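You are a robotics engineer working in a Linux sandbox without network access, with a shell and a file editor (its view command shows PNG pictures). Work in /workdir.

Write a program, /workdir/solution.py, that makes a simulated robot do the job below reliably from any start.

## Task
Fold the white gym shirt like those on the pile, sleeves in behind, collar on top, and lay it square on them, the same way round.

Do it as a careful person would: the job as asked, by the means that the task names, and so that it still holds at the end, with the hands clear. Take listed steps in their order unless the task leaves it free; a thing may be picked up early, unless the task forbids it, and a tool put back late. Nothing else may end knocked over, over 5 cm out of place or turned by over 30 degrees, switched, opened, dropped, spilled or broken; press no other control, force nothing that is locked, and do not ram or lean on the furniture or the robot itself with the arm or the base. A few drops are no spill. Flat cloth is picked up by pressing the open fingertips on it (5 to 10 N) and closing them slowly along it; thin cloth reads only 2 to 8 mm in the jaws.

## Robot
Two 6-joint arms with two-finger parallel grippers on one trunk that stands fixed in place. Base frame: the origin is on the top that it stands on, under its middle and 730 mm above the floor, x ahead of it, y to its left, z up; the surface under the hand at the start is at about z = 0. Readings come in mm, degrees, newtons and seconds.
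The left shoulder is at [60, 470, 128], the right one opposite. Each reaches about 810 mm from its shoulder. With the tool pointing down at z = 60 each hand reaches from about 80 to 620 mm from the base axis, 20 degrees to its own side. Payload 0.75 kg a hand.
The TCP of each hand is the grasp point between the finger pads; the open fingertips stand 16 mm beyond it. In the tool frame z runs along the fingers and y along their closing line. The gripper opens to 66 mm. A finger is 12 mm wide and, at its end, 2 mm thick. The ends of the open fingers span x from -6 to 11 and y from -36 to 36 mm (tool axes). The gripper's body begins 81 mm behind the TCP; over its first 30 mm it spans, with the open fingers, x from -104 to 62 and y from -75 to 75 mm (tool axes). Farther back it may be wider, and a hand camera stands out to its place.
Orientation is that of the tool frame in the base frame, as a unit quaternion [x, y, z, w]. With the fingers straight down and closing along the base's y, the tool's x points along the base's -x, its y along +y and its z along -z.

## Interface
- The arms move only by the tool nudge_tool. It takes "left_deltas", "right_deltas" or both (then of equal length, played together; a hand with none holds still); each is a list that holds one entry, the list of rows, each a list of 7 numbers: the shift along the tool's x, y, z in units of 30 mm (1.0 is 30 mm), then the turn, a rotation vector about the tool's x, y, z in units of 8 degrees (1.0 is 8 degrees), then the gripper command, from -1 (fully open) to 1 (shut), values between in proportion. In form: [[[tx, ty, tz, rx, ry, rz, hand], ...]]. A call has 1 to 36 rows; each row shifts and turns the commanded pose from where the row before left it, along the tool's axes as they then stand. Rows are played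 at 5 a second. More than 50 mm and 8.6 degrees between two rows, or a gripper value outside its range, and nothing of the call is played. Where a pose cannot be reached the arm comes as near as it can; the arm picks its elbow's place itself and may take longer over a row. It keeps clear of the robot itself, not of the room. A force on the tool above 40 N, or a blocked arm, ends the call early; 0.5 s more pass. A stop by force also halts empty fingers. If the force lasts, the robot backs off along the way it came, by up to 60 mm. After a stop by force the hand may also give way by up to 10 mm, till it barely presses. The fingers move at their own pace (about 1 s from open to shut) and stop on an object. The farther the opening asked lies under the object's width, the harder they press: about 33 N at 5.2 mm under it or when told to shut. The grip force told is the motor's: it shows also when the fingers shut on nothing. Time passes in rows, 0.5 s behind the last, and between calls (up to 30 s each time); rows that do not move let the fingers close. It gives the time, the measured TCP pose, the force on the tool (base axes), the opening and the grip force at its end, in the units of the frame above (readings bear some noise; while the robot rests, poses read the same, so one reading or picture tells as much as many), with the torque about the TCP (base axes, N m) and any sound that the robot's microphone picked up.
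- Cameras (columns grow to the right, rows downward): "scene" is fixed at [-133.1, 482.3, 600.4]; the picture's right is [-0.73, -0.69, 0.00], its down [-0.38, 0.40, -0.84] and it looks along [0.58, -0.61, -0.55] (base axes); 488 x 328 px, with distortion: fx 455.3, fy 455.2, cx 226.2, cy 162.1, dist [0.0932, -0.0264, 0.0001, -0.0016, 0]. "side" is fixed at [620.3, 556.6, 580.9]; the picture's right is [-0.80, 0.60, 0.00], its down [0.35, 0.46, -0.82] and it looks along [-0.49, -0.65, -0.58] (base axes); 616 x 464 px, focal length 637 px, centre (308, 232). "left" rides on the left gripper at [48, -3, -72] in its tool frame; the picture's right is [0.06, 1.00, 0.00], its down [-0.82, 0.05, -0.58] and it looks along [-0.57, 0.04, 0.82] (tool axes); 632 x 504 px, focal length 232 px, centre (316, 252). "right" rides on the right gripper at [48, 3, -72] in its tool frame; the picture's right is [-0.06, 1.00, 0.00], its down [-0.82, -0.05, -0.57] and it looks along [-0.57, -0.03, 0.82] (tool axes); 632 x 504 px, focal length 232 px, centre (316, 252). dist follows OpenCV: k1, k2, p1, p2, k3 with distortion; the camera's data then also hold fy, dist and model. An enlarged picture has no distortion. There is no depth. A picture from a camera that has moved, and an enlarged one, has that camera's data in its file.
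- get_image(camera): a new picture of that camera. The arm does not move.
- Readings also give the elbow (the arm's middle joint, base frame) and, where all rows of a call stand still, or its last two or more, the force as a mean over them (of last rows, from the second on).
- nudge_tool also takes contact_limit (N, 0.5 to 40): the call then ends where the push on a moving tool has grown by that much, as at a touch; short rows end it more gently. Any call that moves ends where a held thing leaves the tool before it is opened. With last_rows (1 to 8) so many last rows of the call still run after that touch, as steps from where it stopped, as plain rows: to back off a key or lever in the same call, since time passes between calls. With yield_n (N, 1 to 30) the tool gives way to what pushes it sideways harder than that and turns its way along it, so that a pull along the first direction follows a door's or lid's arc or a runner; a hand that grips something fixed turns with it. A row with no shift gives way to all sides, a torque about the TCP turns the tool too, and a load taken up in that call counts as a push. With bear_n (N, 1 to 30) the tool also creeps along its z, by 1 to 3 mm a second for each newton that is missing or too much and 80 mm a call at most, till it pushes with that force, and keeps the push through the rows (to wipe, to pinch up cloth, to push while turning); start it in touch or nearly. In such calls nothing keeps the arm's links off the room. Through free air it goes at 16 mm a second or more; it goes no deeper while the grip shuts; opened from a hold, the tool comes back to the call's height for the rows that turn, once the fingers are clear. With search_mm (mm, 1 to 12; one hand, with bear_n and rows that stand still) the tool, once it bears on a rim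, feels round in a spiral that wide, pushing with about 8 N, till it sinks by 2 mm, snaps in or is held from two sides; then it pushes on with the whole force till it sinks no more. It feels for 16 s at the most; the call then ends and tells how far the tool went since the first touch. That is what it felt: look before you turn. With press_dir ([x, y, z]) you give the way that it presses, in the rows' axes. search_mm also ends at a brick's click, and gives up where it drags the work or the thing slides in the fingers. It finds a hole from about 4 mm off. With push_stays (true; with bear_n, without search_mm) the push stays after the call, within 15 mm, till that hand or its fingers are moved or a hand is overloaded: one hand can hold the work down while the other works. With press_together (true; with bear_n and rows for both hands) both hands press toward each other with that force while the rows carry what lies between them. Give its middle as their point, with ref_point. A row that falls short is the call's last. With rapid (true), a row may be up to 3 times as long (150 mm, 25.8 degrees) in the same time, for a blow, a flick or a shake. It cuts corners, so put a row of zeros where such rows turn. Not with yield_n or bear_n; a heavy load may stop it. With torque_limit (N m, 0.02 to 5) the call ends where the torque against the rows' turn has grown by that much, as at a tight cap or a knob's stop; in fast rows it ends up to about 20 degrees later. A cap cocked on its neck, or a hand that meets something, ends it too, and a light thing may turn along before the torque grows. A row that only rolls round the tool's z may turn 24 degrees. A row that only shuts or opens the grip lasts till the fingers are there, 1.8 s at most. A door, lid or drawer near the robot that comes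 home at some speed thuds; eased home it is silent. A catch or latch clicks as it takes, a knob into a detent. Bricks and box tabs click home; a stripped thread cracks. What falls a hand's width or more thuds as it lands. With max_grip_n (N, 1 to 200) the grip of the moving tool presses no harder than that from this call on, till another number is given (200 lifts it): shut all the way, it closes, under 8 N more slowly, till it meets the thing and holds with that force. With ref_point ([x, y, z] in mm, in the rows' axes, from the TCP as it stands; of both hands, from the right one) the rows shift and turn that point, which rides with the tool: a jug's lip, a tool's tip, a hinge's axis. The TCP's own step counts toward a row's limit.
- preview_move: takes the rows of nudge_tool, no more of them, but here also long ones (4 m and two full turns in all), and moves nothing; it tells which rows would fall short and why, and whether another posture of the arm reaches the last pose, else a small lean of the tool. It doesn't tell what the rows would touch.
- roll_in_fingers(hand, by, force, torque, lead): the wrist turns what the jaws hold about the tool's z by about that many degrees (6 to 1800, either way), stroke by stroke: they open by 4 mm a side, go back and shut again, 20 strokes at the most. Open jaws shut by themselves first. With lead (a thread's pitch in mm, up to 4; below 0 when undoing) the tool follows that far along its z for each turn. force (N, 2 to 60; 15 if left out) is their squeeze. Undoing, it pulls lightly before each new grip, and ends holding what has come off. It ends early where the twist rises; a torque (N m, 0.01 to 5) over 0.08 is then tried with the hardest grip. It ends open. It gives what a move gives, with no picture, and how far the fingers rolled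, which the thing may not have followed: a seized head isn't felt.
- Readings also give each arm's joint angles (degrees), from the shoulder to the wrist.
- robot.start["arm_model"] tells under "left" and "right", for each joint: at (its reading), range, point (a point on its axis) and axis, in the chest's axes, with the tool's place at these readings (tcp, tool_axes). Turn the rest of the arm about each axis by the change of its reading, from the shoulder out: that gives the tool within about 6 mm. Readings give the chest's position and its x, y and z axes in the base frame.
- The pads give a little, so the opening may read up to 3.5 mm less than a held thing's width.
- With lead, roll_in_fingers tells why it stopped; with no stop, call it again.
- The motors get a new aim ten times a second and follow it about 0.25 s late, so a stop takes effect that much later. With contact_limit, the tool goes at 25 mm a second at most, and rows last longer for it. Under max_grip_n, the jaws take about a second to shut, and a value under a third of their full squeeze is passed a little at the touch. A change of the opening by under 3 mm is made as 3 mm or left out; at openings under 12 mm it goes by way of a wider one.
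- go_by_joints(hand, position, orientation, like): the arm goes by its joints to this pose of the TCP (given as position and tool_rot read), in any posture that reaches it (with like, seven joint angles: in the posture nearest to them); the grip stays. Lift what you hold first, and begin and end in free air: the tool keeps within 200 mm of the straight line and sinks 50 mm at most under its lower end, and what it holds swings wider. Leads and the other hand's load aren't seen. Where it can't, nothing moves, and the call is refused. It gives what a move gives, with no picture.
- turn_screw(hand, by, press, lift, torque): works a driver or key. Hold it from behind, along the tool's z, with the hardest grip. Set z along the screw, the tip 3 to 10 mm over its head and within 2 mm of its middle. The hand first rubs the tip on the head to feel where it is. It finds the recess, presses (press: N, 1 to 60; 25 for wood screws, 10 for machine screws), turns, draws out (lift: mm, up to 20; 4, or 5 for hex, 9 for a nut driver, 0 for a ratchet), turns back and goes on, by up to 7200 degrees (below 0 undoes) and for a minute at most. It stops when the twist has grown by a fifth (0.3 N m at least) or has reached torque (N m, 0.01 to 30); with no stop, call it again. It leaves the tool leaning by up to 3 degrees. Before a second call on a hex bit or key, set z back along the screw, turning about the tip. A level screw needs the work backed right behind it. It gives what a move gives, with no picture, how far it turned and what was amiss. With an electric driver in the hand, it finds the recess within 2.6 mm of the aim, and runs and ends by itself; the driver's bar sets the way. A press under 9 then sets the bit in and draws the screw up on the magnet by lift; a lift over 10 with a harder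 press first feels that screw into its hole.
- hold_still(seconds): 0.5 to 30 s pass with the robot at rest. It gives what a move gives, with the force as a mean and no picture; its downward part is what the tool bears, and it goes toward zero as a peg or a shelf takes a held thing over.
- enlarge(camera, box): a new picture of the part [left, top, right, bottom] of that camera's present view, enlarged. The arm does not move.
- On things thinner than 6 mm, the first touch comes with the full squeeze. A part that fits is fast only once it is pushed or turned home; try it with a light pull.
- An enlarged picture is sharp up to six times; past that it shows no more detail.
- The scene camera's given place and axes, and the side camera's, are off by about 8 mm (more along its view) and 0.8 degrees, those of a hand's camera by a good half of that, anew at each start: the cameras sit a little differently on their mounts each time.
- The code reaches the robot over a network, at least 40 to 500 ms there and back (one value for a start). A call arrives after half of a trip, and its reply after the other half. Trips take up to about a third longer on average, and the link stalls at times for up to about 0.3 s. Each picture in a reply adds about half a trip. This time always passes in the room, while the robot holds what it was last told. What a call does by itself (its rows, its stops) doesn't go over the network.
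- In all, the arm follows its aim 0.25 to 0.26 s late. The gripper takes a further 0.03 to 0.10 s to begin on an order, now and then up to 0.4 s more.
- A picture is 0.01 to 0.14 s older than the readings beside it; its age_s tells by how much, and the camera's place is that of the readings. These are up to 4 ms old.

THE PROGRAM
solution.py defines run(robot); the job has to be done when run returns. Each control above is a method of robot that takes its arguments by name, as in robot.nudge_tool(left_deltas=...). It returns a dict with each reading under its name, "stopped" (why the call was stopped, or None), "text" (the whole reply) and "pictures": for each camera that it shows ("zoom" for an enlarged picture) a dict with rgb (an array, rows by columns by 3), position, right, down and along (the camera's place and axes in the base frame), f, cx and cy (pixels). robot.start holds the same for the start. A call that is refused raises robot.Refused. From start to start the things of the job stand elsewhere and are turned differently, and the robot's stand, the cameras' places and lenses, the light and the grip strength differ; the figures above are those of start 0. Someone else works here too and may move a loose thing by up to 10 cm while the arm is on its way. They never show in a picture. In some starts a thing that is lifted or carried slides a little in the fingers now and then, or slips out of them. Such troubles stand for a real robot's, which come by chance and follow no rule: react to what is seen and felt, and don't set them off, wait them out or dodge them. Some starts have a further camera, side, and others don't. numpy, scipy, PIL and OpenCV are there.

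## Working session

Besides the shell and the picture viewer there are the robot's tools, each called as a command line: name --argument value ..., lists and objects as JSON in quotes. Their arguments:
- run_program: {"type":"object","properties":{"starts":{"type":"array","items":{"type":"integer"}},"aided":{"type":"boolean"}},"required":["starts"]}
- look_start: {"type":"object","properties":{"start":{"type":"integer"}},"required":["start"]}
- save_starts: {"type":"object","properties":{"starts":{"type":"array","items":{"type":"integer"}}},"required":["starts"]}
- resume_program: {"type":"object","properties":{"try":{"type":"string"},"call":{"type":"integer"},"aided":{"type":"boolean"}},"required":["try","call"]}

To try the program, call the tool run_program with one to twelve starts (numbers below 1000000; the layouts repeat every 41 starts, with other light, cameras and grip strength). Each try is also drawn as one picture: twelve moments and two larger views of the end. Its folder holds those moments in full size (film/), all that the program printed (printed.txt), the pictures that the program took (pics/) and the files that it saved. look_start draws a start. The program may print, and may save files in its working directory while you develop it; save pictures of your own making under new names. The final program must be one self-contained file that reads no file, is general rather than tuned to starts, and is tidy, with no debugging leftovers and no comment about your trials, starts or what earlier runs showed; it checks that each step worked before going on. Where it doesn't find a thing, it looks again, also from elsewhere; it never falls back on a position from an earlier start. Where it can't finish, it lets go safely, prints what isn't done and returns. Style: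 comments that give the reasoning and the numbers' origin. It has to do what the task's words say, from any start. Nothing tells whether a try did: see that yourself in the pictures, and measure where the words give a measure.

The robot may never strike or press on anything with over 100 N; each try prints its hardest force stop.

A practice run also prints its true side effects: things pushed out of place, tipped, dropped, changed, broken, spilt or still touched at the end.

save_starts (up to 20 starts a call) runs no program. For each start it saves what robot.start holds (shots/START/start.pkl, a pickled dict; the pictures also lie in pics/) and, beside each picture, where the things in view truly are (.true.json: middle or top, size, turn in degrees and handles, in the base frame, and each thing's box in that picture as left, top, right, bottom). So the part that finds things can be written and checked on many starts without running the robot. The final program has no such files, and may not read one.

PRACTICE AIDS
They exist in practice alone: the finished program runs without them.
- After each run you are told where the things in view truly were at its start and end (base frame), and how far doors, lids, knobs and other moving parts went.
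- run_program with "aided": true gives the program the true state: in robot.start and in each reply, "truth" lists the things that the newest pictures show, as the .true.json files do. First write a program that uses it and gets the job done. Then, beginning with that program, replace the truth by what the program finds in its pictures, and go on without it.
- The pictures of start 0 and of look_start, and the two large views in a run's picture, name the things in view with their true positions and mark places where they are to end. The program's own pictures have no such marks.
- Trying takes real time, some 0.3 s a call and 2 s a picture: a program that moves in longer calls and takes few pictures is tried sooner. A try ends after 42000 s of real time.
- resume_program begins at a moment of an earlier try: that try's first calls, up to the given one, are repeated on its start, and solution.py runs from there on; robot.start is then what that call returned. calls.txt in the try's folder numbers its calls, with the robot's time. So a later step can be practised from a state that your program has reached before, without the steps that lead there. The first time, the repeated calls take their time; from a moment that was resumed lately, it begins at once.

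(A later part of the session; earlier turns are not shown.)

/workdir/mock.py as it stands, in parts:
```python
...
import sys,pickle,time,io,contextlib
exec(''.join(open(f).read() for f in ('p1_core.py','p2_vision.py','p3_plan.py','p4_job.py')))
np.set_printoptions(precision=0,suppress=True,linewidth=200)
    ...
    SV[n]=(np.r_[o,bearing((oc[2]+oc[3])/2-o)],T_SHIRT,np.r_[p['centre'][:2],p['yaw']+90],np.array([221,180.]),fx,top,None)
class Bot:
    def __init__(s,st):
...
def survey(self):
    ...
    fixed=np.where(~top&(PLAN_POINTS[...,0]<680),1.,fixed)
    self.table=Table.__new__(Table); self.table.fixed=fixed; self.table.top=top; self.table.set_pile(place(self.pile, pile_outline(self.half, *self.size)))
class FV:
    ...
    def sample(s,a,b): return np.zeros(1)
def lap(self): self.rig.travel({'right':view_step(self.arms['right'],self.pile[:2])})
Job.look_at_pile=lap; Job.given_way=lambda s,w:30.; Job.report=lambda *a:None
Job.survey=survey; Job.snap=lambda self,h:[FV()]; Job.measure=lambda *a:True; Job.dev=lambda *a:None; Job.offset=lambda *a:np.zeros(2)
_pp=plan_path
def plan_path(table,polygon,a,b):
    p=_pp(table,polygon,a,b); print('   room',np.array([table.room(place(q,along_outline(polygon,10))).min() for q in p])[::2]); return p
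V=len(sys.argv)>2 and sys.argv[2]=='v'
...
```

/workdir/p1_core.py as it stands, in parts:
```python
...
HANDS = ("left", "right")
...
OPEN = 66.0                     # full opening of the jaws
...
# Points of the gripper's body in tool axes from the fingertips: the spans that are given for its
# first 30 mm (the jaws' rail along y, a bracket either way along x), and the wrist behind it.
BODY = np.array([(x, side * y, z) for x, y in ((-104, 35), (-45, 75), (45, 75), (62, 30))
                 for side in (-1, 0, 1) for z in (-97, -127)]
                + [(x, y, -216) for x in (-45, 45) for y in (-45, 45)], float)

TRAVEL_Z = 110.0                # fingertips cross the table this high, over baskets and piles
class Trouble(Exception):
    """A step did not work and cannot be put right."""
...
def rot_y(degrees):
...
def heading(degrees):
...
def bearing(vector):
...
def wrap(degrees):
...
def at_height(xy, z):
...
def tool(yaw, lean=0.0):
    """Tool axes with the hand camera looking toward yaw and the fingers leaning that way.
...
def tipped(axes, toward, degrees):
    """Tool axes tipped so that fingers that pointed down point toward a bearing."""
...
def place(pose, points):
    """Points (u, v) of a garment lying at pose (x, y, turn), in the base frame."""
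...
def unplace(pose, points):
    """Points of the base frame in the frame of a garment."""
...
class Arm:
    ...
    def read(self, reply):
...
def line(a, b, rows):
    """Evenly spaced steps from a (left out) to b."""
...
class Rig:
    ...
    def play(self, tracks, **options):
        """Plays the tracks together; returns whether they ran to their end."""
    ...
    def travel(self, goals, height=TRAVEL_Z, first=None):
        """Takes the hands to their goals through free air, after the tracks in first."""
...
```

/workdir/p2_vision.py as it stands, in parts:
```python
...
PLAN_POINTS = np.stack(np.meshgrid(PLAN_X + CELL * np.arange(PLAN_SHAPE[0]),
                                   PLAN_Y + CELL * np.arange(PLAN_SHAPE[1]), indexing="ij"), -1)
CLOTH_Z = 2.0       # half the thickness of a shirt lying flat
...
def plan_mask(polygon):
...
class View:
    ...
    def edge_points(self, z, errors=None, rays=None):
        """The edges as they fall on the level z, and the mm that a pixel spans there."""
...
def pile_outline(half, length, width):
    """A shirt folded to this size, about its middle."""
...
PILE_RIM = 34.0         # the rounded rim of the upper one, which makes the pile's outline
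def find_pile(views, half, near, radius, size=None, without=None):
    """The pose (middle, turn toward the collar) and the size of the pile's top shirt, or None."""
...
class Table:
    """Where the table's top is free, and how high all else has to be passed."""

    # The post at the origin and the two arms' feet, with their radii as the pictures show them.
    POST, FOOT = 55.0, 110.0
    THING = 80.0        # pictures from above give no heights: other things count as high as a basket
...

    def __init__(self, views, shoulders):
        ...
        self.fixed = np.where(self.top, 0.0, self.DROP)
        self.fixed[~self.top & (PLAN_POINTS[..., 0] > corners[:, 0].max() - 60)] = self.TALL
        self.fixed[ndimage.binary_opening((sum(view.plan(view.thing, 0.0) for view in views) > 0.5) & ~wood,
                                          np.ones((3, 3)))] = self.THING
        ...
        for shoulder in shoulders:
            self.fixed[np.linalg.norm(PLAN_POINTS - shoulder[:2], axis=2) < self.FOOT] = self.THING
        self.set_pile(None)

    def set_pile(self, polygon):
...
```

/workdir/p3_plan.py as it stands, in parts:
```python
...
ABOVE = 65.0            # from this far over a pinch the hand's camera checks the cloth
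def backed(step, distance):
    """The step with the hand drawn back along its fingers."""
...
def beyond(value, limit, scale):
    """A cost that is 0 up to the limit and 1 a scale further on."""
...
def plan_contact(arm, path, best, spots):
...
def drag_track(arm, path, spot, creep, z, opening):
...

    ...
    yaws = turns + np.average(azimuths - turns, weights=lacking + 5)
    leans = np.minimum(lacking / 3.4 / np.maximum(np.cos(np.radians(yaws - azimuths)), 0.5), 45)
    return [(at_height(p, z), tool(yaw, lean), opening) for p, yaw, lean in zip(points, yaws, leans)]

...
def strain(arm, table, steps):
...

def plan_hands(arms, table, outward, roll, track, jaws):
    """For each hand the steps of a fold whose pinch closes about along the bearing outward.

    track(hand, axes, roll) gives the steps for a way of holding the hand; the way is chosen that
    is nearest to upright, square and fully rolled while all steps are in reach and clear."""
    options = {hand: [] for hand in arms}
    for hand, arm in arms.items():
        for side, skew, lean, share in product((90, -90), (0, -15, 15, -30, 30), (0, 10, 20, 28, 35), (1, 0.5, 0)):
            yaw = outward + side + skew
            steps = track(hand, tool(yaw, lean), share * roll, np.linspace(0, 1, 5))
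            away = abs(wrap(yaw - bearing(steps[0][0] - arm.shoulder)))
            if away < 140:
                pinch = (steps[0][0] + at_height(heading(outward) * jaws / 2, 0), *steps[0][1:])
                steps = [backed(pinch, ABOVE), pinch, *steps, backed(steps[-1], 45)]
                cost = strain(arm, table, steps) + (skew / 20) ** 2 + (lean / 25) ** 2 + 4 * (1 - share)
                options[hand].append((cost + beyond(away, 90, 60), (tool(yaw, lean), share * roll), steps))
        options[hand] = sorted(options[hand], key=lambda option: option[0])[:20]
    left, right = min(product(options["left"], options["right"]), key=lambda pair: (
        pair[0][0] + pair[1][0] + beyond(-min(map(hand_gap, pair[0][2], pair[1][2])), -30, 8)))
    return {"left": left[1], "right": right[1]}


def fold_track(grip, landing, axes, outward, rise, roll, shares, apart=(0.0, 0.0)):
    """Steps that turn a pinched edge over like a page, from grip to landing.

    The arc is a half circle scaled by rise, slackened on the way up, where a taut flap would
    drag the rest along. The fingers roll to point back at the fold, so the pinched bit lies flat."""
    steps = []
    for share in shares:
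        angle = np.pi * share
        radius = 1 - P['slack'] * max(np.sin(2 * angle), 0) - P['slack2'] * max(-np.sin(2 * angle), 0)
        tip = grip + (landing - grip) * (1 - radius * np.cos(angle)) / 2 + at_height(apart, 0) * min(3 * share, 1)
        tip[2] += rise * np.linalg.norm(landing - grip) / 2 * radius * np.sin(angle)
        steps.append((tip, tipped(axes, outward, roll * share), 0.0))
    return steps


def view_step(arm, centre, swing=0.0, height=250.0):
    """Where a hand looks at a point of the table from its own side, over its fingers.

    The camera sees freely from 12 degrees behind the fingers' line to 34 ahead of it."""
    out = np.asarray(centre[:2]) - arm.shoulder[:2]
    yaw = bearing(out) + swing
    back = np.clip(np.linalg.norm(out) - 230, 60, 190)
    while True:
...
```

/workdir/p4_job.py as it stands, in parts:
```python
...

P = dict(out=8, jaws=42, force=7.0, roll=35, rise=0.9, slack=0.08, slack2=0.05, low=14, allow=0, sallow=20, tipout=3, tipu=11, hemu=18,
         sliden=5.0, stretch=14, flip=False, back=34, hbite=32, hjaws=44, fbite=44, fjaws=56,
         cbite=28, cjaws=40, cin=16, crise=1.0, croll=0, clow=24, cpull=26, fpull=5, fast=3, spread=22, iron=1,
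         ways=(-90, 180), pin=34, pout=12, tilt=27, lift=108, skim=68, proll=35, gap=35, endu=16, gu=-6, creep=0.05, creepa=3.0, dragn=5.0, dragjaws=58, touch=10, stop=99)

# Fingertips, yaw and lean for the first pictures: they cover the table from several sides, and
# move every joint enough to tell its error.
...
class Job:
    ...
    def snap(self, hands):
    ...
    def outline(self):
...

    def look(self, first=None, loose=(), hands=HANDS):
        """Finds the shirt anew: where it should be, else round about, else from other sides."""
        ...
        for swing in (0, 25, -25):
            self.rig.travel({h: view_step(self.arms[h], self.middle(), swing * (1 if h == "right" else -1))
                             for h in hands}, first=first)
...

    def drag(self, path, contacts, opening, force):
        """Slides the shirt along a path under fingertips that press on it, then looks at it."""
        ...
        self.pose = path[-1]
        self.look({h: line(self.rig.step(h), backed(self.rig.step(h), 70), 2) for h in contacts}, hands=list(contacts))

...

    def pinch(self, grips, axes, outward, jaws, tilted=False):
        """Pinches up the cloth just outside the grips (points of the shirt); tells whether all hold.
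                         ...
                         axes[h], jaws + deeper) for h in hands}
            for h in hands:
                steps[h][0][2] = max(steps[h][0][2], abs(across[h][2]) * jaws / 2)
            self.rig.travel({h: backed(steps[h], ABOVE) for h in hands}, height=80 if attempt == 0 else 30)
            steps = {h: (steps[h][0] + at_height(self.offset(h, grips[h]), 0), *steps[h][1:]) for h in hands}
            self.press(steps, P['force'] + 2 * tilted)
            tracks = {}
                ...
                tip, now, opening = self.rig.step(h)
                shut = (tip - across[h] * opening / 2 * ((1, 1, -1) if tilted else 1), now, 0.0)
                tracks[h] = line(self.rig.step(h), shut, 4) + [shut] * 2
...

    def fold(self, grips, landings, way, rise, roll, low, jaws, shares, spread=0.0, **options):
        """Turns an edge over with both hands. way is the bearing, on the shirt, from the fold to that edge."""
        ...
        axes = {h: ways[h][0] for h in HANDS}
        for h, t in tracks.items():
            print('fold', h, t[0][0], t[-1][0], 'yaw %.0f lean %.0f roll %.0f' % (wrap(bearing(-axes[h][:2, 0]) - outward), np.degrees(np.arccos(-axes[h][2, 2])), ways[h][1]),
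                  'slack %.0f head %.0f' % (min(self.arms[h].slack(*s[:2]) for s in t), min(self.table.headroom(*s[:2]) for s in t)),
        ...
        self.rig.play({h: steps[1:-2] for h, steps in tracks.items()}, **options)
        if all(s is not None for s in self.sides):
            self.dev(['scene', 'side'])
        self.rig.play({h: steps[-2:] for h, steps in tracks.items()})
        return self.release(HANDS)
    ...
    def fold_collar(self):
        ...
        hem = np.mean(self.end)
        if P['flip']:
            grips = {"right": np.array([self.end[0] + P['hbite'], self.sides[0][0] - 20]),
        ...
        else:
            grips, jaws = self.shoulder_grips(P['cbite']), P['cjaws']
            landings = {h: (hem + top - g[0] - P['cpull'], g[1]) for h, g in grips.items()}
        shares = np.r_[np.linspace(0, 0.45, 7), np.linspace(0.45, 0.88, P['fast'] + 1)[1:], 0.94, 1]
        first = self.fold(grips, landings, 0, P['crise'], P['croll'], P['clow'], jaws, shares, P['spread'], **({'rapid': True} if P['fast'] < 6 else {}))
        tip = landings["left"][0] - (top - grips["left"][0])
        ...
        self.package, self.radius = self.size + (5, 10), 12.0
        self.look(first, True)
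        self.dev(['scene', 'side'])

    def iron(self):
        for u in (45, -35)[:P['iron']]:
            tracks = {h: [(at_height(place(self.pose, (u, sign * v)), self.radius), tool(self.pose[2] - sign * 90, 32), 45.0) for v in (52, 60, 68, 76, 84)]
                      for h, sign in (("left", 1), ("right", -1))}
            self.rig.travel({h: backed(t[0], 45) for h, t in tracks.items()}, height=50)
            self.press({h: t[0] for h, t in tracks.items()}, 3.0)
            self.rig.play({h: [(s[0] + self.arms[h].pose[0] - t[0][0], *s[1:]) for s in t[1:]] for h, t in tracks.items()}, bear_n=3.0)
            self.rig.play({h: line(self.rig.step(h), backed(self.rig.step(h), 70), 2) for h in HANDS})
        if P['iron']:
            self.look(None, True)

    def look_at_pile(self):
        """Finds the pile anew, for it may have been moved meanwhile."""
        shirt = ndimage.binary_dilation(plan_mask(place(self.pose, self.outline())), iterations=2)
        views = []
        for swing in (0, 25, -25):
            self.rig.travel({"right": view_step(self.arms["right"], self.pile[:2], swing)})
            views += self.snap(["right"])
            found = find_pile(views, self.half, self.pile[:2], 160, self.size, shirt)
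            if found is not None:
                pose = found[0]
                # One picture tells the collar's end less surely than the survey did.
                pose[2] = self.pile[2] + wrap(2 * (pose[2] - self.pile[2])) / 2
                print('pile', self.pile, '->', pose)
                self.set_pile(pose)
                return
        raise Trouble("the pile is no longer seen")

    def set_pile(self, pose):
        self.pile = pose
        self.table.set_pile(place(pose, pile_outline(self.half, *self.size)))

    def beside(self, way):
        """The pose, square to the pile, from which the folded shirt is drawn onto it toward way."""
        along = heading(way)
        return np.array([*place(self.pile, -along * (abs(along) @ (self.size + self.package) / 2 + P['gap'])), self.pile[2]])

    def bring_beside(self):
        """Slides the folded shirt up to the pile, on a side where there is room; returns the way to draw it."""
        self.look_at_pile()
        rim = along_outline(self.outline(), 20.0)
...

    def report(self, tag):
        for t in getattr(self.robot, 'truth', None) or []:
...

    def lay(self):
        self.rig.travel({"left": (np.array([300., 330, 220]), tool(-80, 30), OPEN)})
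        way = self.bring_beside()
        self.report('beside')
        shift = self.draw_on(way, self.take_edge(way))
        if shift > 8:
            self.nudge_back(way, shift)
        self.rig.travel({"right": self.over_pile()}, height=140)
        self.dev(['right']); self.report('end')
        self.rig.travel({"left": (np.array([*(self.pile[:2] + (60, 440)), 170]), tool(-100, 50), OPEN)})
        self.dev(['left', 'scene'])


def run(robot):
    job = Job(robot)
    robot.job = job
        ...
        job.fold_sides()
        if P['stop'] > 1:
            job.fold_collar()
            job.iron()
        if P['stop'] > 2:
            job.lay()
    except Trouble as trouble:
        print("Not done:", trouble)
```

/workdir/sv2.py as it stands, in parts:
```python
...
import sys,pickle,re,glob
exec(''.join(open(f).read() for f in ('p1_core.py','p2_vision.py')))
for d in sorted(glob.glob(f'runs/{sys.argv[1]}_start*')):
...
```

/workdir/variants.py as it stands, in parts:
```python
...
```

View /workdir/v/show.png

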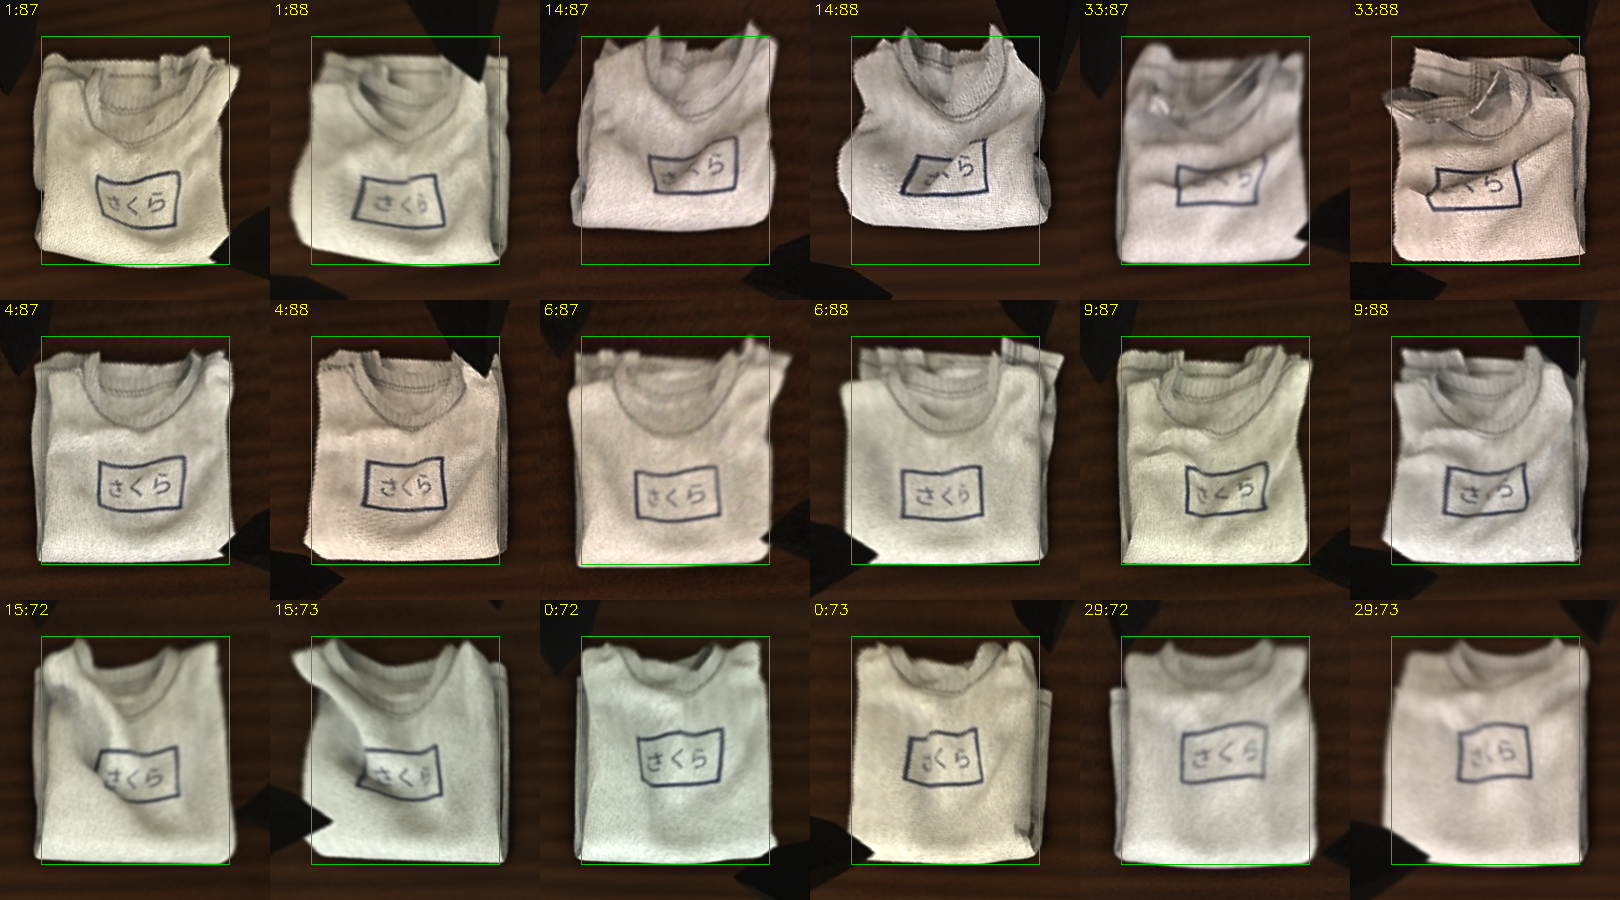

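```bash
cd /workdir && cp p4_job.py old_p4_run020.py && cp p3_plan.py old_p3_run020.py
python3 - <<'E'
s=open('p1_core.py').read()
s=s.replace("""                + [(x, y, -216) for x in (-45, 45) for y in (-45, 45)], float)""",
"""                + [(x, y, -216) for x in (-45, 45) for y in (-45, 45)]
                + [(62, y, -77) for y in (-18, 18)], float)""")
s=s.replace("""a bracket either way along x), and the wrist behind it.""","""a bracket either way along x), the wrist behind it,
# and the rim of the camera, 15 mm from its lens.""")
open('p1_core.py','w').write(s)

s=open('p2_vision.py').read()
s=s.replace("""        self.fixed[~self.top & (PLAN_POINTS[..., 0] > corners[:, 0].max() - 60)] = self.TALL
""","""        self.far = corners[:, 0].max()
        self.fixed[~self.top & (PLAN_POINTS[..., 0] > self.far - 60)] = self.TALL
""")
s=s.replace("""            self.fixed[np.linalg.norm(PLAN_POINTS - shoulder[:2], axis=2) < self.FOOT] = self.THING
""","""            self.fixed[np.linalg.norm(PLAN_POINTS - shoulder[:2], axis=2) < self.FOOT] = self.THING
            self.fixed[np.linalg.norm(PLAN_POINTS - shoulder[:2], axis=2) < self.TURRET] = self.TALL
""")
s=s.replace("""    # The post at the origin and the two arms' feet, with their radii as the pictures show them.
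    POST, FOOT = 55.0, 110.0""","""    # The post at the origin and the arms' feet and turrets, with their radii as the pictures show them.
    POST, FOOT, TURRET = 55.0, 110.0, 70.0""")
open('p2_vision.py','w').write(s)

s=open('p3_plan.py').read()
s=s.replace("0.5), 45)\n","0.5), 40)\n")
a=s.index("def plan_hands("); b=s.index("def view_step(")
s=s[:a]+'''def plan_hands(arms, table, outward, roll, track, jaws):
    """For each hand how to hold it in a fold whose pinch closes about along the bearing outward.

    A hold is (axes at the pinch, roll, added lean); track(hand, hold, shares) gives its steps. That
    one is chosen which is nearest to upright, square and fully rolled while in reach and clear."""
    turns = [(roll, 0), (roll / 2, 0), (0, 0)] if roll else [(0, 0), (0, 10), (0, 20)]
    options = {hand: [] for hand in arms}
    for hand, arm in arms.items():
        for side, skew, lean, turn in product((90, -90), (0, -15, 15, -30, 30), (0, 10, 20, 28, 35), turns):
            yaw = outward + side + skew
            hold = (tool(yaw, lean), *turn)
            steps = track(hand, hold, np.linspace(0, 1, 5))
            away = abs(wrap(yaw - bearing(steps[0][0] - arm.shoulder)))
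            if away < 140:
                pinch = (steps[0][0] + at_height(heading(outward) * jaws / 2, 0), *steps[0][1:])
                steps = [backed(pinch, ABOVE), pinch, *steps, backed(steps[-1], 45)]
                cost = (skew / 20) ** 2 + (lean / 25) ** 2 + (roll - turn[0]) / 9 + (turn[1] / 12) ** 2
                options[hand].append((cost + strain(arm, table, steps) + beyond(away, 90, 60), hold, steps))
        options[hand] = sorted(options[hand], key=lambda option: option[0])[:25]
    left, right = min(product(options["left"], options["right"]), key=lambda pair: (
        pair[0][0] + pair[1][0] + beyond(-min(map(hand_gap, pair[0][2], pair[1][2])), -30, 8)))
    return {"left": left[1], "right": right[1]}


def fold_track(grip, landing, hold, outward, rise, shares, apart, sweep):
    """Steps that turn a pinched edge over like a page, from grip to landing.

    The arc is a half circle scaled by rise, slackened on the way up, where a taut flap would
    drag the rest along. The fingers roll to point back at the fold, so the pinched bit lies flat."""
    axes, roll, lean = hold
    steps = []
    for share in shares:
        angle = np.pi * share
        radius = 1 - P['slack'] * max(np.sin(2 * angle), 0) - P['slack2'] * max(-np.sin(2 * angle), 0)
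        tip = grip + (landing - grip) * (1 - radius * np.cos(angle)) / 2 + at_height(apart, 0) * min(3 * share, 1)
        tip += at_height(sweep, 0) * np.interp(share, (0.1, 0.55, 0.7, 0.97), (0, 1, 1, 0))
        tip[2] += rise * np.linalg.norm(landing - grip) / 2 * radius * np.sin(angle)
        steps.append((tip, tipped(axes @ rot_y(-lean * min(1.5 * share, 1)), outward, roll * share), 0.0))
    return steps


'''+s[b:]
open('p3_plan.py','w').write(s)

s=open('p4_job.py').read()
a=s.index("P = dict("); b=s.index("# Fingertips, yaw and lean")
s=s[:a]+'''P = dict(out=8, jaws=42, force=7.0, roll=35, rise=0.9, slack=0.08, slack2=0.05, low=14, allow=0, sallow=20, tipout=3, tipu=11, hemu=18,
         sliden=5.0, stretch=14, cbite=28, cjaws=40, cin=16, crise=1.0, clow=24, cpull=26, fast=3, spread=22, sweep=0,
         pin=30, pout=12, tilt=0, lift=105, high=False, skim=68, proll=30, gap=30, endu=16, creep=0.04, creepa=3.0, dragn=4.0, dragjaws=58, touch=6, pushz=15)

'''+s[b:]
# look with a set yaw
s=s.replace('''    def look(self, first=None, loose=(), hands=HANDS):''','''    def look(self, first=None, loose=(), hands=HANDS, yaw=None):''')
s=s.replace('''view_step(self.arms[h], self.middle(), swing * (1 if h == "right" else -1))''','''view_step(self.arms[h], self.middle(), swing * (1 if h == "right" else -1), yaw)''')
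s=s.replace('''    def drag(self, path, contacts, opening, force):''','''    def drag(self, path, contacts, opening, force, yaw=None):''')
s=s.replace('''for h in contacts}, hands=list(contacts))''','''for h in contacts}, hands=list(contacts), yaw=yaw)''')
# pinch
s=s.replace('''    def pinch(self, grips, axes, outward, jaws, tilted=False):''','''    def pinch(self, grips, axes, outward, jaws, sideways=True):''')
s=s.replace('''            steps = {h: (steps[h][0] + at_height(self.offset(h, grips[h]), 0), *steps[h][1:]) for h in hands}
            self.press(steps, P['force'] + 2 * tilted)''','''            for h in hands:
                shift = self.offset(h, grips[h])
                steps[h][0][:2] += shift if sideways else heading(outward) * (shift @ heading(outward))
            self.press(steps, P['force'])''')
s=s.replace("* ((1, 1, -1) if tilted else 1), now, 0.0)","* (1, 1, -1), now, 0.0)")
a=s.index("    def fold(self,"); b=s.index("        for h, t in tracks.items():\n            print('fold'")
s=s[:a]+'''    def fold(self, grips, landings, way, rise, roll, low, jaws, shares, spread=0.0, sweep=0.0, **options):
        """Turns an edge over with both hands. way is the bearing, on the shirt, from the fold to that edge."""
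        outward = self.pose[2] + way
        apart = place((0, 0, self.pose[2]), grips["left"] - grips["right"])
        apart /= np.linalg.norm(apart)

        def track(hand, hold, shares):
            return fold_track(at_height(place(self.pose, grips[hand]), CLOTH_Z), at_height(place(self.pose, landings[hand]), low),
                              hold, outward, rise, shares, apart * spread / (2 if hand == "left" else -2), apart * sweep)

        ways = plan_hands(self.arms, self.table, outward, roll, track, jaws)
        tracks = {h: track(h, ways[h], shares) for h in HANDS}
        axes = {h: ways[h][0] for h in HANDS}
'''+s[b:]
s=s.replace("""'yaw %.0f lean %.0f roll %.0f' % (wrap(bearing(-axes[h][:2, 0]) - outward), np.degrees(np.arccos(-axes[h][2, 2])), ways[h][1]),""",
"""'yaw %.0f lean %.0f roll %.0f +%.0f' % (wrap(bearing(-axes[h][:2, 0]) - outward), np.degrees(np.arccos(-axes[h][2, 2])), *ways[h][1:]),""")
s=s.replace("""        if all(s is not None for s in self.sides):
            self.dev(['scene', 'side'])
""","")
a=s.index("        if P['flip']:"); b=s.index("        shares = np.r_[")
s=s[:a]+'''        grips, jaws = self.shoulder_grips(P['cbite']), P['cjaws']
        landings = {h: (hem + top - g[0] - P['cpull'], g[1]) for h, g in grips.items()}
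'''+s[b:]
s=s.replace("P['crise'], P['croll'], P['clow'], jaws, shares, P['spread'],","P['crise'], 0, P['clow'], jaws, shares, P['spread'], P['sweep'],")
s=s.replace("""        self.look(first, True)
        self.dev(['scene', 'side'])
""","""        self.look(first, True)
""")
a=s.index("    def iron(self):"); b=s.index("    def report(self, tag):")
s=s[:a]+'''    def iron(self):
        tracks = {h: [(at_height(place(self.pose, (45, sign * v)), self.radius), tool(self.pose[2] - sign * 90, 32), 45.0) for v in (52, 60, 68, 76, 84)]
                  for h, sign in (("left", 1), ("right", -1))}
        self.rig.travel({h: backed(t[0], 45) for h, t in tracks.items()}, height=50)
        self.press({h: t[0] for h, t in tracks.items()}, 3.0)
        self.rig.play({h: [(s[0] + self.arms[h].pose[0] - t[0][0], *s[1:]) for s in t[1:]] for h, t in tracks.items()}, bear_n=3.0)
        self.look({h: line(self.rig.step(h), backed(self.rig.step(h), 70), 2) for h in HANDS}, True)

    def over_pile(self):
        """From here the right hand's camera looks straight down on the pile."""
        arm = self.arms["right"]
        steps = [(at_height(self.pile[:2] + 10 * heading(yaw), 290), tool(yaw, -5), OPEN) for yaw in self.pile[2] + np.array([90, -90])]
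        return min(steps, key=lambda step: strain(arm, self.table, [step]))

    def look_at_pile(self):
        """Finds the pile anew, for it may have been moved meanwhile."""
        shirt = ndimage.binary_dilation(plan_mask(place(self.pose, self.outline())), iterations=2)
        views = []
        for step in [self.over_pile()] + [view_step(self.arms["right"], self.pile[:2], swing) for swing in (25, -25)]:
            self.rig.travel({"right": step})
            views += self.snap(["right"])
            found = find_pile(views, self.half, self.pile[:2], 160, self.size, shirt)
            if found is not None:
                pose = found[0]
                # One picture tells the collar's end less surely than the survey did.
                pose[2] = self.pile[2] + wrap(2 * (pose[2] - self.pile[2])) / 2
                print('pile', self.pile, '->', pose)
                self.set_pile(pose)
                return
        raise Trouble("the pile is no longer seen")

    def set_pile(self, pose):
        self.pile = pose
        self.table.set_pile(place(pose, pile_outline(self.half, *self.size)))

    def beyond_pile(self):
        """The pose, in line with the pile, from which the folded shirt is drawn onto it."""
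        return np.array([*place(self.pile, ((self.size[0] + self.package[0]) / 2 + P['gap'], 0)), self.pile[2]])

    def shove(self, start, end):
        """Pushes the pile along its length with the open fingers; start and end give the u of the edge they meet."""
        arm, way = self.arms["right"], np.sign(end - start)

        def at(u, z, axes):
            return at_height(place(self.pile, (u - way * P['touch'], 0)), z), axes, OPEN

        toward = self.pile[2] + 90 - 90 * way
        holds = [(lean, axes) for lean in (20, 10, 0, -10) for axes in (tool(toward, lean), tool(toward + 180, -lean))]
        behind = start - 30 * way
        lean, axes = min(holds, key=lambda hold: (20 - hold[0]) / 10 + strain(arm, self.table, [
            at(end, P['pushz'], hold[1]), at(behind, P['pushz'], hold[1]), at(behind, 100, hold[1])]))
        print('shove', start, end, lean, bearing(-axes[:2, 0]) - toward, strain(arm, self.table, [at(end, P['pushz'], axes), at(behind, P['pushz'], axes), at(behind, 100, axes)]))
        self.rig.travel({"right": at(behind, P['pushz'] + 16, axes)}, height=130)
        for u, z in ((start - 12 * way, P['pushz'] + 8), ((start + end) / 2, P['pushz']), (end, P['pushz'])):
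            self.rig.play({"right": line(self.rig.step("right"), at(u, z, axes), 2)})
        self.rig.play({"right": line(self.rig.step("right"), at(end - 22 * way, 45, axes), 2)})

    def make_room(self):
        """Draws the pile nearer if the shirt would not fit between it and the wall; returns by how much."""
        lack = (place(self.beyond_pile(), self.outline())[:, 0].max() + 20 - self.table.far) / heading(self.pile[2])[0]
        print('lack', lack)
        if lack < 8:
            return 0.0
        before = self.pile
        self.shove(self.size[0] / 2 + 10, self.size[0] / 2 - lack)
        self.look_at_pile()
        return -unplace(before, self.pile[:2])[0]

    def line_up(self):
        """Slides the folded shirt to the far end of the pile."""
        for attempt in range(3):
            goal = self.beyond_pile()
            off, skew = goal[:2] - self.pose[:2], wrap(goal[2] - self.pose[2])
            print('beside', unplace((0, 0, goal[2]), -off), -skew)
            along, aside = unplace((0, 0, goal[2]), off)
            if attempt == 2 or (-25 < along < 10 and abs(aside) < 12 and abs(skew) < 5):
                return
            # The fingertips creep on the cloth, so they go a little further than the shirt is to.
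            goal += (*off * P['creep'], np.clip(skew, -P['creepa'], P['creepa']))
            path = plan_path(self.table, self.outline(), self.pose, goal)
            spot = plan_contact(self.arms["right"], path, (-10, 0), np.c_[np.arange(-60, 0, 10.0), np.zeros(6)])
            print('spot', spot)
            self.drag(path, {"right": spot}, P['dragjaws'], P['dragn'], self.pile[2])

    def hold(self, turn, tilt):
        """Tool axes whose jaws close along the shirt's length, the fingers tilted toward the collar."""
        return tipped(tool(turn + 90), turn, tilt)

    def given_way(self):
        """How far the white that the right hand sees reaches past the near end of the pile's place."""
        view, = self.snap(["right"])
        frame = (*self.pile[:2], self.pile[2] + 180)
        points = unplace(frame, view.edge_points(PILE_RIM)[0])
        out = unplace(frame, view.edge_points(PILE_RIM, rays=view.rays + view.outward)[0]) - points
        past = points[:, 0] - self.size[0] / 2
        facing = (out[:, 0] > abs(out[:, 1])) & (past > -15) & (past < 70) & (abs(points[:, 1]) < 80)
        print('given', facing.sum(), np.percentile(past[facing], (20, 50, 80)) if facing.any() else '')
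        return float(np.median(past[facing])) if facing.sum() > 10 else None

    def draw_on(self):
        arm = self.arms["right"]
        grip = np.array([P['pin'] - self.package[0] / 2, 0])
        if not self.pinch({"right": grip}, {"right": self.hold(self.pose[2], P['tilt'])}, self.pose[2] + 180,
                          (P['pin'] + P['pout']) / np.cos(np.radians(P['tilt'])), False):
            raise Trouble("the folded shirt cannot be taken by its edge")
        self.dev(['right'])

        def over(u, z, tilt):
            return at_height(place(self.pile, (u, 0)), z), self.hold(self.pile[2], tilt), 0.0

        def pull(*corners):
            track = [self.rig.step("right")]
            for corner in corners:
                track += line(track[-1], corner, int(np.linalg.norm(corner[0] - track[-1][0]) / 28) + 1)
            self.rig.play({"right": track[1:]})

        rim, end = self.size[0] / 2, P['endu'] - self.package[0] / 2
        tilt = min((P['proll'], 15, 0), key=lambda t: strain(arm, self.table, [over(end - 30, P['skim'], t), backed(over(end - 30, P['skim'], t), 55)]) + (1 - t / 45))
        start = unplace(self.pile, arm.pose[0][:2])[0]
        pull(over(start - 8, 70, P['tilt']))
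        high = P['lift'] if P['high'] else P['skim'] + 4
        pull(over(start - 25, P['lift'], 15), over(rim - 45, P['lift'], 25), over(rim - 95, high, 25), over(end + 35, high - 4, tilt))
        shift = 0.0
        for short, z in ((12, (high + P['skim']) / 2 - 2), (0, P['skim'] - 8)):
            shift = max(self.given_way() or shift, 0)
            self.report('pull')
            pull(over(end - shift + short, z, tilt))
        self.report('down')
        self.rig.play(self.release(["right"], 30.0))
        return shift

'''+s[b:]
a=s.index("    def lay(self):"); b=s.index("def run(robot):")
s=s[:a]+'''    def lay(self):
        self.rig.travel({"left": (np.array([300., 330, 220]), tool(-80, 30), OPEN), "right": self.over_pile()})
        self.look_at_pile()
        drawn = self.make_room()
        self.line_up()
        self.report('beside')
        shift = self.draw_on()
        if shift + drawn > 10:
            self.shove(-self.size[0] / 2 - shift, drawn - self.size[0] / 2)
            self.set_pile(np.array([*place(self.pile, (drawn, 0)), self.pile[2]]))
        self.rig.travel({"left": (np.array([*(self.pile[:2] + (60, 440)), 170]), tool(-100, 50), OPEN), "right": self.over_pile()}, height=140)
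        self.dev(['left', 'right']); self.report('end')


'''+s[b:]
s=s.replace("""        if P['stop'] > 1:
            job.fold_collar()
            job.iron()
        if P['stop'] > 2:
            job.lay()
""","""        job.fold_collar()
        job.iron()
        job.lay()
""")
open('p4_job.py','w').write(s)

s=open('p3_plan.py').read()
s=s.replace("def view_step(arm, centre, swing=0.0, height=250.0):","def view_step(arm, centre, swing=0.0, yaw=None, height=250.0):")
s=s.replace("    yaw = bearing(out) + swing\n","    yaw = (bearing(out) if yaw is None else yaw) + swing\n")
open('p3_plan.py','w').write(s)

s=open('mock.py').read()
s=s.replace("self.table=Table.__new__(Table);","""fixed=fixed.copy()
    for y in (470,-470): fixed[np.linalg.norm(PLAN_POINTS-(60,y),axis=2)<70]=600
    bk=[t for f in glob.glob(f'shots/{s}/pics/*.true.json') for t in json.load(open(f))['things'] if 'basket' in t['name']][0]['centre']; far=bk[0]+438
    if top[:,100].sum()==SVT: top=plan_mask(np.array([(-60,-620),(far,-620),(far,660),(-60,660.)])); fixed=np.where((fixed==80)|(PLAN_POINTS[...,0]<200)&(fixed==600),fixed,np.where(top,0,np.where(PLAN_POINTS[...,0]>far-60,600.,1.)))
    self.table=Table.__new__(Table); self.table.far=far;""")
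s=s.replace("class Bot:","SVT=plan_mask(np.array([(-60,-560),(735,-560),(735,660),(-60,660.)]))[:,100].sum()\nclass Bot:")
s=s.replace("def lap(self): self.rig.travel({'right':view_step(self.arms['right'],self.pile[:2])})","""def lap(self):
    self.rig.travel({'right':self.over_pile()})
    if hasattr(self,'sh'): self.set_pile(np.r_[place(self.pile,(self.sh,0)),self.pile[2]])
_sh=Job.shove
def shove(self,a,b): _sh(self,a,b); self.sh=b-self.size[0]/2
Job.shove=shove""")
s=s.replace("Job.given_way=lambda s,w:30.","Job.given_way=lambda s:30.")
open('mock.py','w').write(s)
E
echo 'VAR={}' > variants.py; python3 mock.py > v/mock.txt 2>&1; cut -c1-200 v/mock.txt | grep "==\|!!\|rror\|Not done\|^shove\|^lack\|^spot" | tr '\n' ' ' | sed -e 's/== /\n/g' -e 's/\([0-9]\)\.[0-9]*/\1/g' -e 's/  */ /g'
```

```text
0 lack -87 spot [-20 0] spot [-10 0] shove -140 -110 -10 -4e-16 10066 !! call rows 17 slack 99 12 gap 715 handgap 531 head -466 post 331 t=154 
1 lack 42 shove 120 67 10 -180 0 spot [-20 0] spot [-10 0] shove -140 -67 -10 0 0 !! call rows 16 slack 99 10 gap 830 handgap 630 head -367 post 474 t=166 
2 lack -143 spot [-20 0] shove -140 -110 20 0 0 
3 lack -39 spot [-20 0] spot [-10 0] !! call rows 2 slack 99 12 gap 814 handgap 631 head -435 post 470 t=149 !! call rows 1 slack 99 9 gap 814 handgap 633 head -443 post 467 t=150 !! call rows 4 slack 99 9 gap 814 handgap 621 head -443 post 467 t=151 shove -140 -110 -10 180 10072 !! call rows 16 slack 99 3 gap 814 handgap 613 head -466 post 454 t=155 !! call rows 2 slack 99 4 gap 816 handgap 670 head -474 post 458 t=157 !! call rows 2 slack 99 6 gap 818 handgap 672 head -478 post 470 t=158 !! call rows 2 slack 99 8 gap 819 handgap 673 head -471 post 473 t=159 !! call rows 2 slack 99 10 gap 816 handgap 664 head -456 post 471 t=160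 !! call rows 15 slack 42 12 gap 525 handgap 334 head -400 post 390 t=164 
4 lack -135 spot [-20 0] spot [-10 0] shove -140 -110 20 0 0 
5 lack -79 spot [-20 0] spot [-10 0] shove -140 -110 -10 -8e-16 10066 !! call rows 16 slack 99 10 gap 742 handgap 542 head -466 post 394 t=154 !! call rows 2 slack 99 11 gap 745 handgap 601 head -470 post 399 t=155 
6 lack 34 shove 120 76 10 -180 0 spot [-20 0] spot [-10 0] shove -140 -76 -10 -180 9683 !! call rows 36 slack 99 5 gap 829 handgap 630 head -450 post 474 t=172 !! call rows 1 slack 99 -1 gap 835 handgap 683 head -455 post 474 t=173 !! call rows 2 slack 99 -2 gap 830 handgap 681 head -463 post 474 t=175 !! call rows 2 slack 99 -3 gap 819 handgap 672 head -467 post 474 t=176 !! call rows 2 slack 99 -4 gap 812 handgap 666 head 38 post 474 t=177 !! call rows 2 slack 99 -4 gap 813 handgap 661 head 53 post 474 t=178 
7 lack -148 spot [-20 0] spot [-10 0] shove -140 -110 20 0 0 
8 lack -145 spot [-20 0] !! call rows 2 slack 99 13 gap 728 handgap 543 head -435 post 386 t=135 !! call rows 1 slack 99 11 gap 745 handgap 562 head -443 post 384 t=136 !! call rows 4 slack 99 11 gap 744 handgap 549 head -443 post 384 t=138 shove -140 -110 -10 -180 10068 !! call rows 16 slack 99 5 gap 745 handgap 549 head -466 post 382 t=142 !! call rows 2 slack 99 6 gap 745 handgap 593 head -474 post 382 t=143 !! call rows 2 slack 99 8 gap 734 handgap 584 head -478 post 384 t=144 !! call rows 2 slack 99 11 gap 728 handgap 578 head -471 post 387 t=145 !! call rows 2 slack 99 12 gap 731 handgap 579 head -456 post 385 t=147 !! call rows 15 slack 43 17 gap 527 handgap 331 head -400 post 382 t=150 
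9 !! call rows 10 slack 22 -2 gap 375 handgap 211 head 999 post 274 t=3 lack 10 shove 120 100 20 0 0 spot [-30 0] spot [-10 0] shove -140 -100 20 -8e-16 0 
10 lack -177 spot [-20 0] spot [-10 0] shove -140 -110 20 3e-15 0 
11 lack -233 spot [-20 0] shove -140 -110 20 -8e-16 0 
12 lack -94 spot [-20 0] shove -140 -110 20 0 0 
13 lack -115 spot [-20 0] spot [-10 0] !! call rows 2 slack 99 13 gap 760 handgap 578 head -435 post 414 t=148 !! call rows 1 slack 99 10 gap 760 handgap 579 head -443 post 407 t=149 !! call rows 4 slack 99 10 gap 759 handgap 566 head -443 post 407 t=150 shove -140 -110 -10 1e-15 10068 !! call rows 16 slack 99 5 gap 760 handgap 559 head -466 post 391 t=154 !! call rows 2 slack 99 5 gap 762 handgap 617 head -474 post 395 t=156 !! call rows 2 slack 99 7 gap 763 handgap 620 head -482 post 407 t=157 !! call rows 2 slack 99 9 gap 764 handgap 621 head -482 post 418 t=158 !! call rows 2 slack 99 10 gap 761 handgap 612 head -467 post 410 t=159 !! call rows 15 slack 42 16 gap 525 handgap 334 head -410 post 390 t=163 
14 lack -195 spot [-20 0] shove -140 -110 -10 0 10066 !! call rows 16 slack 99 12 gap 698 handgap 515 head -466 post 318 t=143 
15 !! call rows 10 slack 22 -4 gap 302 handgap 144 head 999 post 320 t=3 lack -33 spot [-20 0] shove -140 -110 -10 -3e-15 0 
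16 lack -135 spot [-20 0] shove -140 -110 10 0 0 !! call rows 16 slack 99 8 gap 717 handgap 520 head -381 post 315 t=141 
17 lack -218 spot [-20 0] spot [-10 0] shove -140 -110 20 -2e-15 0 
18 lack 2 spot [-20 0] spot [-10 0] shove -140 -110 -10 8e-16 0 
19 lack -206 spot [-20 0] spot [-10 0] shove -140 -110 20 0 0 
20 lack -138 spot [-20 0] spot [-10 0] !! call rows 2 slack 99 8 gap 780 handgap 593 head -435 post 430 t=147 !! call rows 1 slack 99 6 gap 794 handgap 608 head -443 post 428 t=148 !! call rows 4 slack 99 6 gap 793 handgap 596 head -443 post 428 t=149 shove -140 -110 -10 -180 10085 !! call rows 16 slack 99 -1 gap 794 handgap 595 head -466 post 424 t=153 !! call rows 2 slack 99 -0 gap 794 handgap 644 head -474 post 425 t=155 !! call rows 2 slack 99 2 gap 786 handgap 637 head -482 post 428 t=156 !! call rows 2 slack 99 5 gap 781 handgap 633 head -482 post 432 t=157 !! call rows 2 slack 99 6 gap 783 handgap 632 head -467 post 429 t=158 !! call rows 15 slack 40 12 gap 526 handgap 329 head -410 post 374 t=162 
21 !! call rows 12 slack 29 19 gap 281 handgap 97 head 100 post 109 t=22 lack -113 spot [-20 0] shove -140 -110 20 0 0 
22 lack -101 spot [-20 0] spot [-10 0] !! call rows 2 slack 99 15 gap 748 handgap 564 head -435 post 415 t=147 !! call rows 1 slack 99 12 gap 754 handgap 570 head -443 post 410 t=148 !! call rows 4 slack 99 12 gap 754 handgap 557 head -443 post 410 t=150 shove -140 -110 -10 0 10066 !! call rows 16 slack 99 7 gap 754 handgap 555 head -466 post 397 t=154 !! call rows 2 slack 99 7 gap 756 handgap 609 head -474 post 401 t=155 !! call rows 2 slack 99 9 gap 752 handgap 609 head -478 post 409 t=156 
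23 lack -124 spot [-20 0] spot [-10 0] shove -140 -110 20 3e-15 0 
24 lack 25 shove 122 86 0 0 0 spot [-30 0] spot [-20 0] shove -142 -86 20 0 0 
25 lack -98 spot [-20 0] spot [-10 0] shove -140 -110 -10 0 10066 !! call rows 16 slack 99 8 gap 757 handgap 560 head -466 post 403 t=158 !! call rows 2 slack 99 9 gap 763 handgap 610 head -474 post 409 t=159 !! call rows 2 slack 99 10 gap 768 handgap 615 head -478 post 425 t=160 
26 lack -18 spot [-20 0] spot [-20 0] shove -140 -110 10 0 0 
27 lack -45 spot [-20 0] spot [-10 0] !! call rows 2 slack 99 13 gap 784 handgap 597 head -435 post 453 t=147 !! call rows 1 slack 99 10 gap 794 handgap 608 head -443 post 450 t=148 !! call rows 4 slack 99 10 gap 794 handgap 596 head -443 post 450 t=150 shove -140 -110 -10 -180 10071 !! call rows 16 slack 99 4 gap 794 handgap 594 head -466 post 443 t=154 !! call rows 2 slack 99 4 gap 795 handgap 646 head -470 post 445 t=155 !! call rows 2 slack 99 3 gap 789 handgap 642 head -471 post 450 t=156 !! call rows 2 slack 99 2 gap 785 handgap 639 head -471 post 456 t=157 !! call rows 2 slack 99 3 gap 786 handgap 635 head -456 post 452 t=159 !! call rows 15 slack 44 4 gap 526 handgap 329 head -400 post 409 t=162 
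28 lack -205 spot [-20 0] shove -140 -110 10 0 0 
29 lack -34 spot [-20 0] spot [-20 0] shove -140 -110 -10 -3e-15 0 
30 lack -35 spot [-20 0] spot [-10 0] shove -140 -110 -10 0 10066 !! call rows 16 slack 99 9 gap 771 handgap 577 head -466 post 427 t=157 !! call rows 2 slack 99 10 gap 779 handgap 621 head -474 post 434 t=158 
31 lack -20 spot [-30 0] shove -140 -110 20 0 0 
32 lack -234 spot [-20 0] spot [-10 0] !! call rows 1 slack 99 44 gap 567 handgap 400 head -443 post 149 t=149 !! call rows 4 slack 99 44 gap 566 handgap 382 head -443 post 149 t=150 shove -140 -110 -10 0 10069 !! call rows 16 slack 99 35 gap 565 handgap 373 head -466 post 126 t=154 !! call rows 2 slack 99 33 gap 570 handgap 439 head -474 post 132 t=156 
33 lack -123 spot [-20 0] shove -140 -110 -10 0 10066 !! call rows 16 slack 99 11 gap 712 handgap 524 head -466 post 340 t=144 !! call rows 2 slack 99 11 gap 710 handgap 561 head -470 post 350 t=145 
34 !! call rows 10 slack 18 -1 gap 404 handgap 250 head 999 post 321 t=3 lack -226 spot [-30 0] shove -140 -110 20 0 0 
35 lack -23 spot [-20 0] spot [-20 0] shove -140 -110 -10 -8e-16 0 
36 lack -248 spot [-20 0] shove -139 -109 -10 0 10066 !! call rows 16 slack 99 10 gap 710 handgap 528 head -466 post 315 t=142 !! call rows 2 slack 99 10 gap 701 handgap 550 head -474 post 313 t=143 
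37 lack -220 spot [-20 0] shove -140 -110 20 0 0 
38 lack -123 spot [-20 0] spot [-10 0] shove -140 -110 10 0 0 
39 lack -40 spot [-20 0] spot [-10 0] shove -140 -110 10 0 0 !! call rows 16 slack 99 9 gap 715 handgap 518 head -382 post 317 t=153 
```

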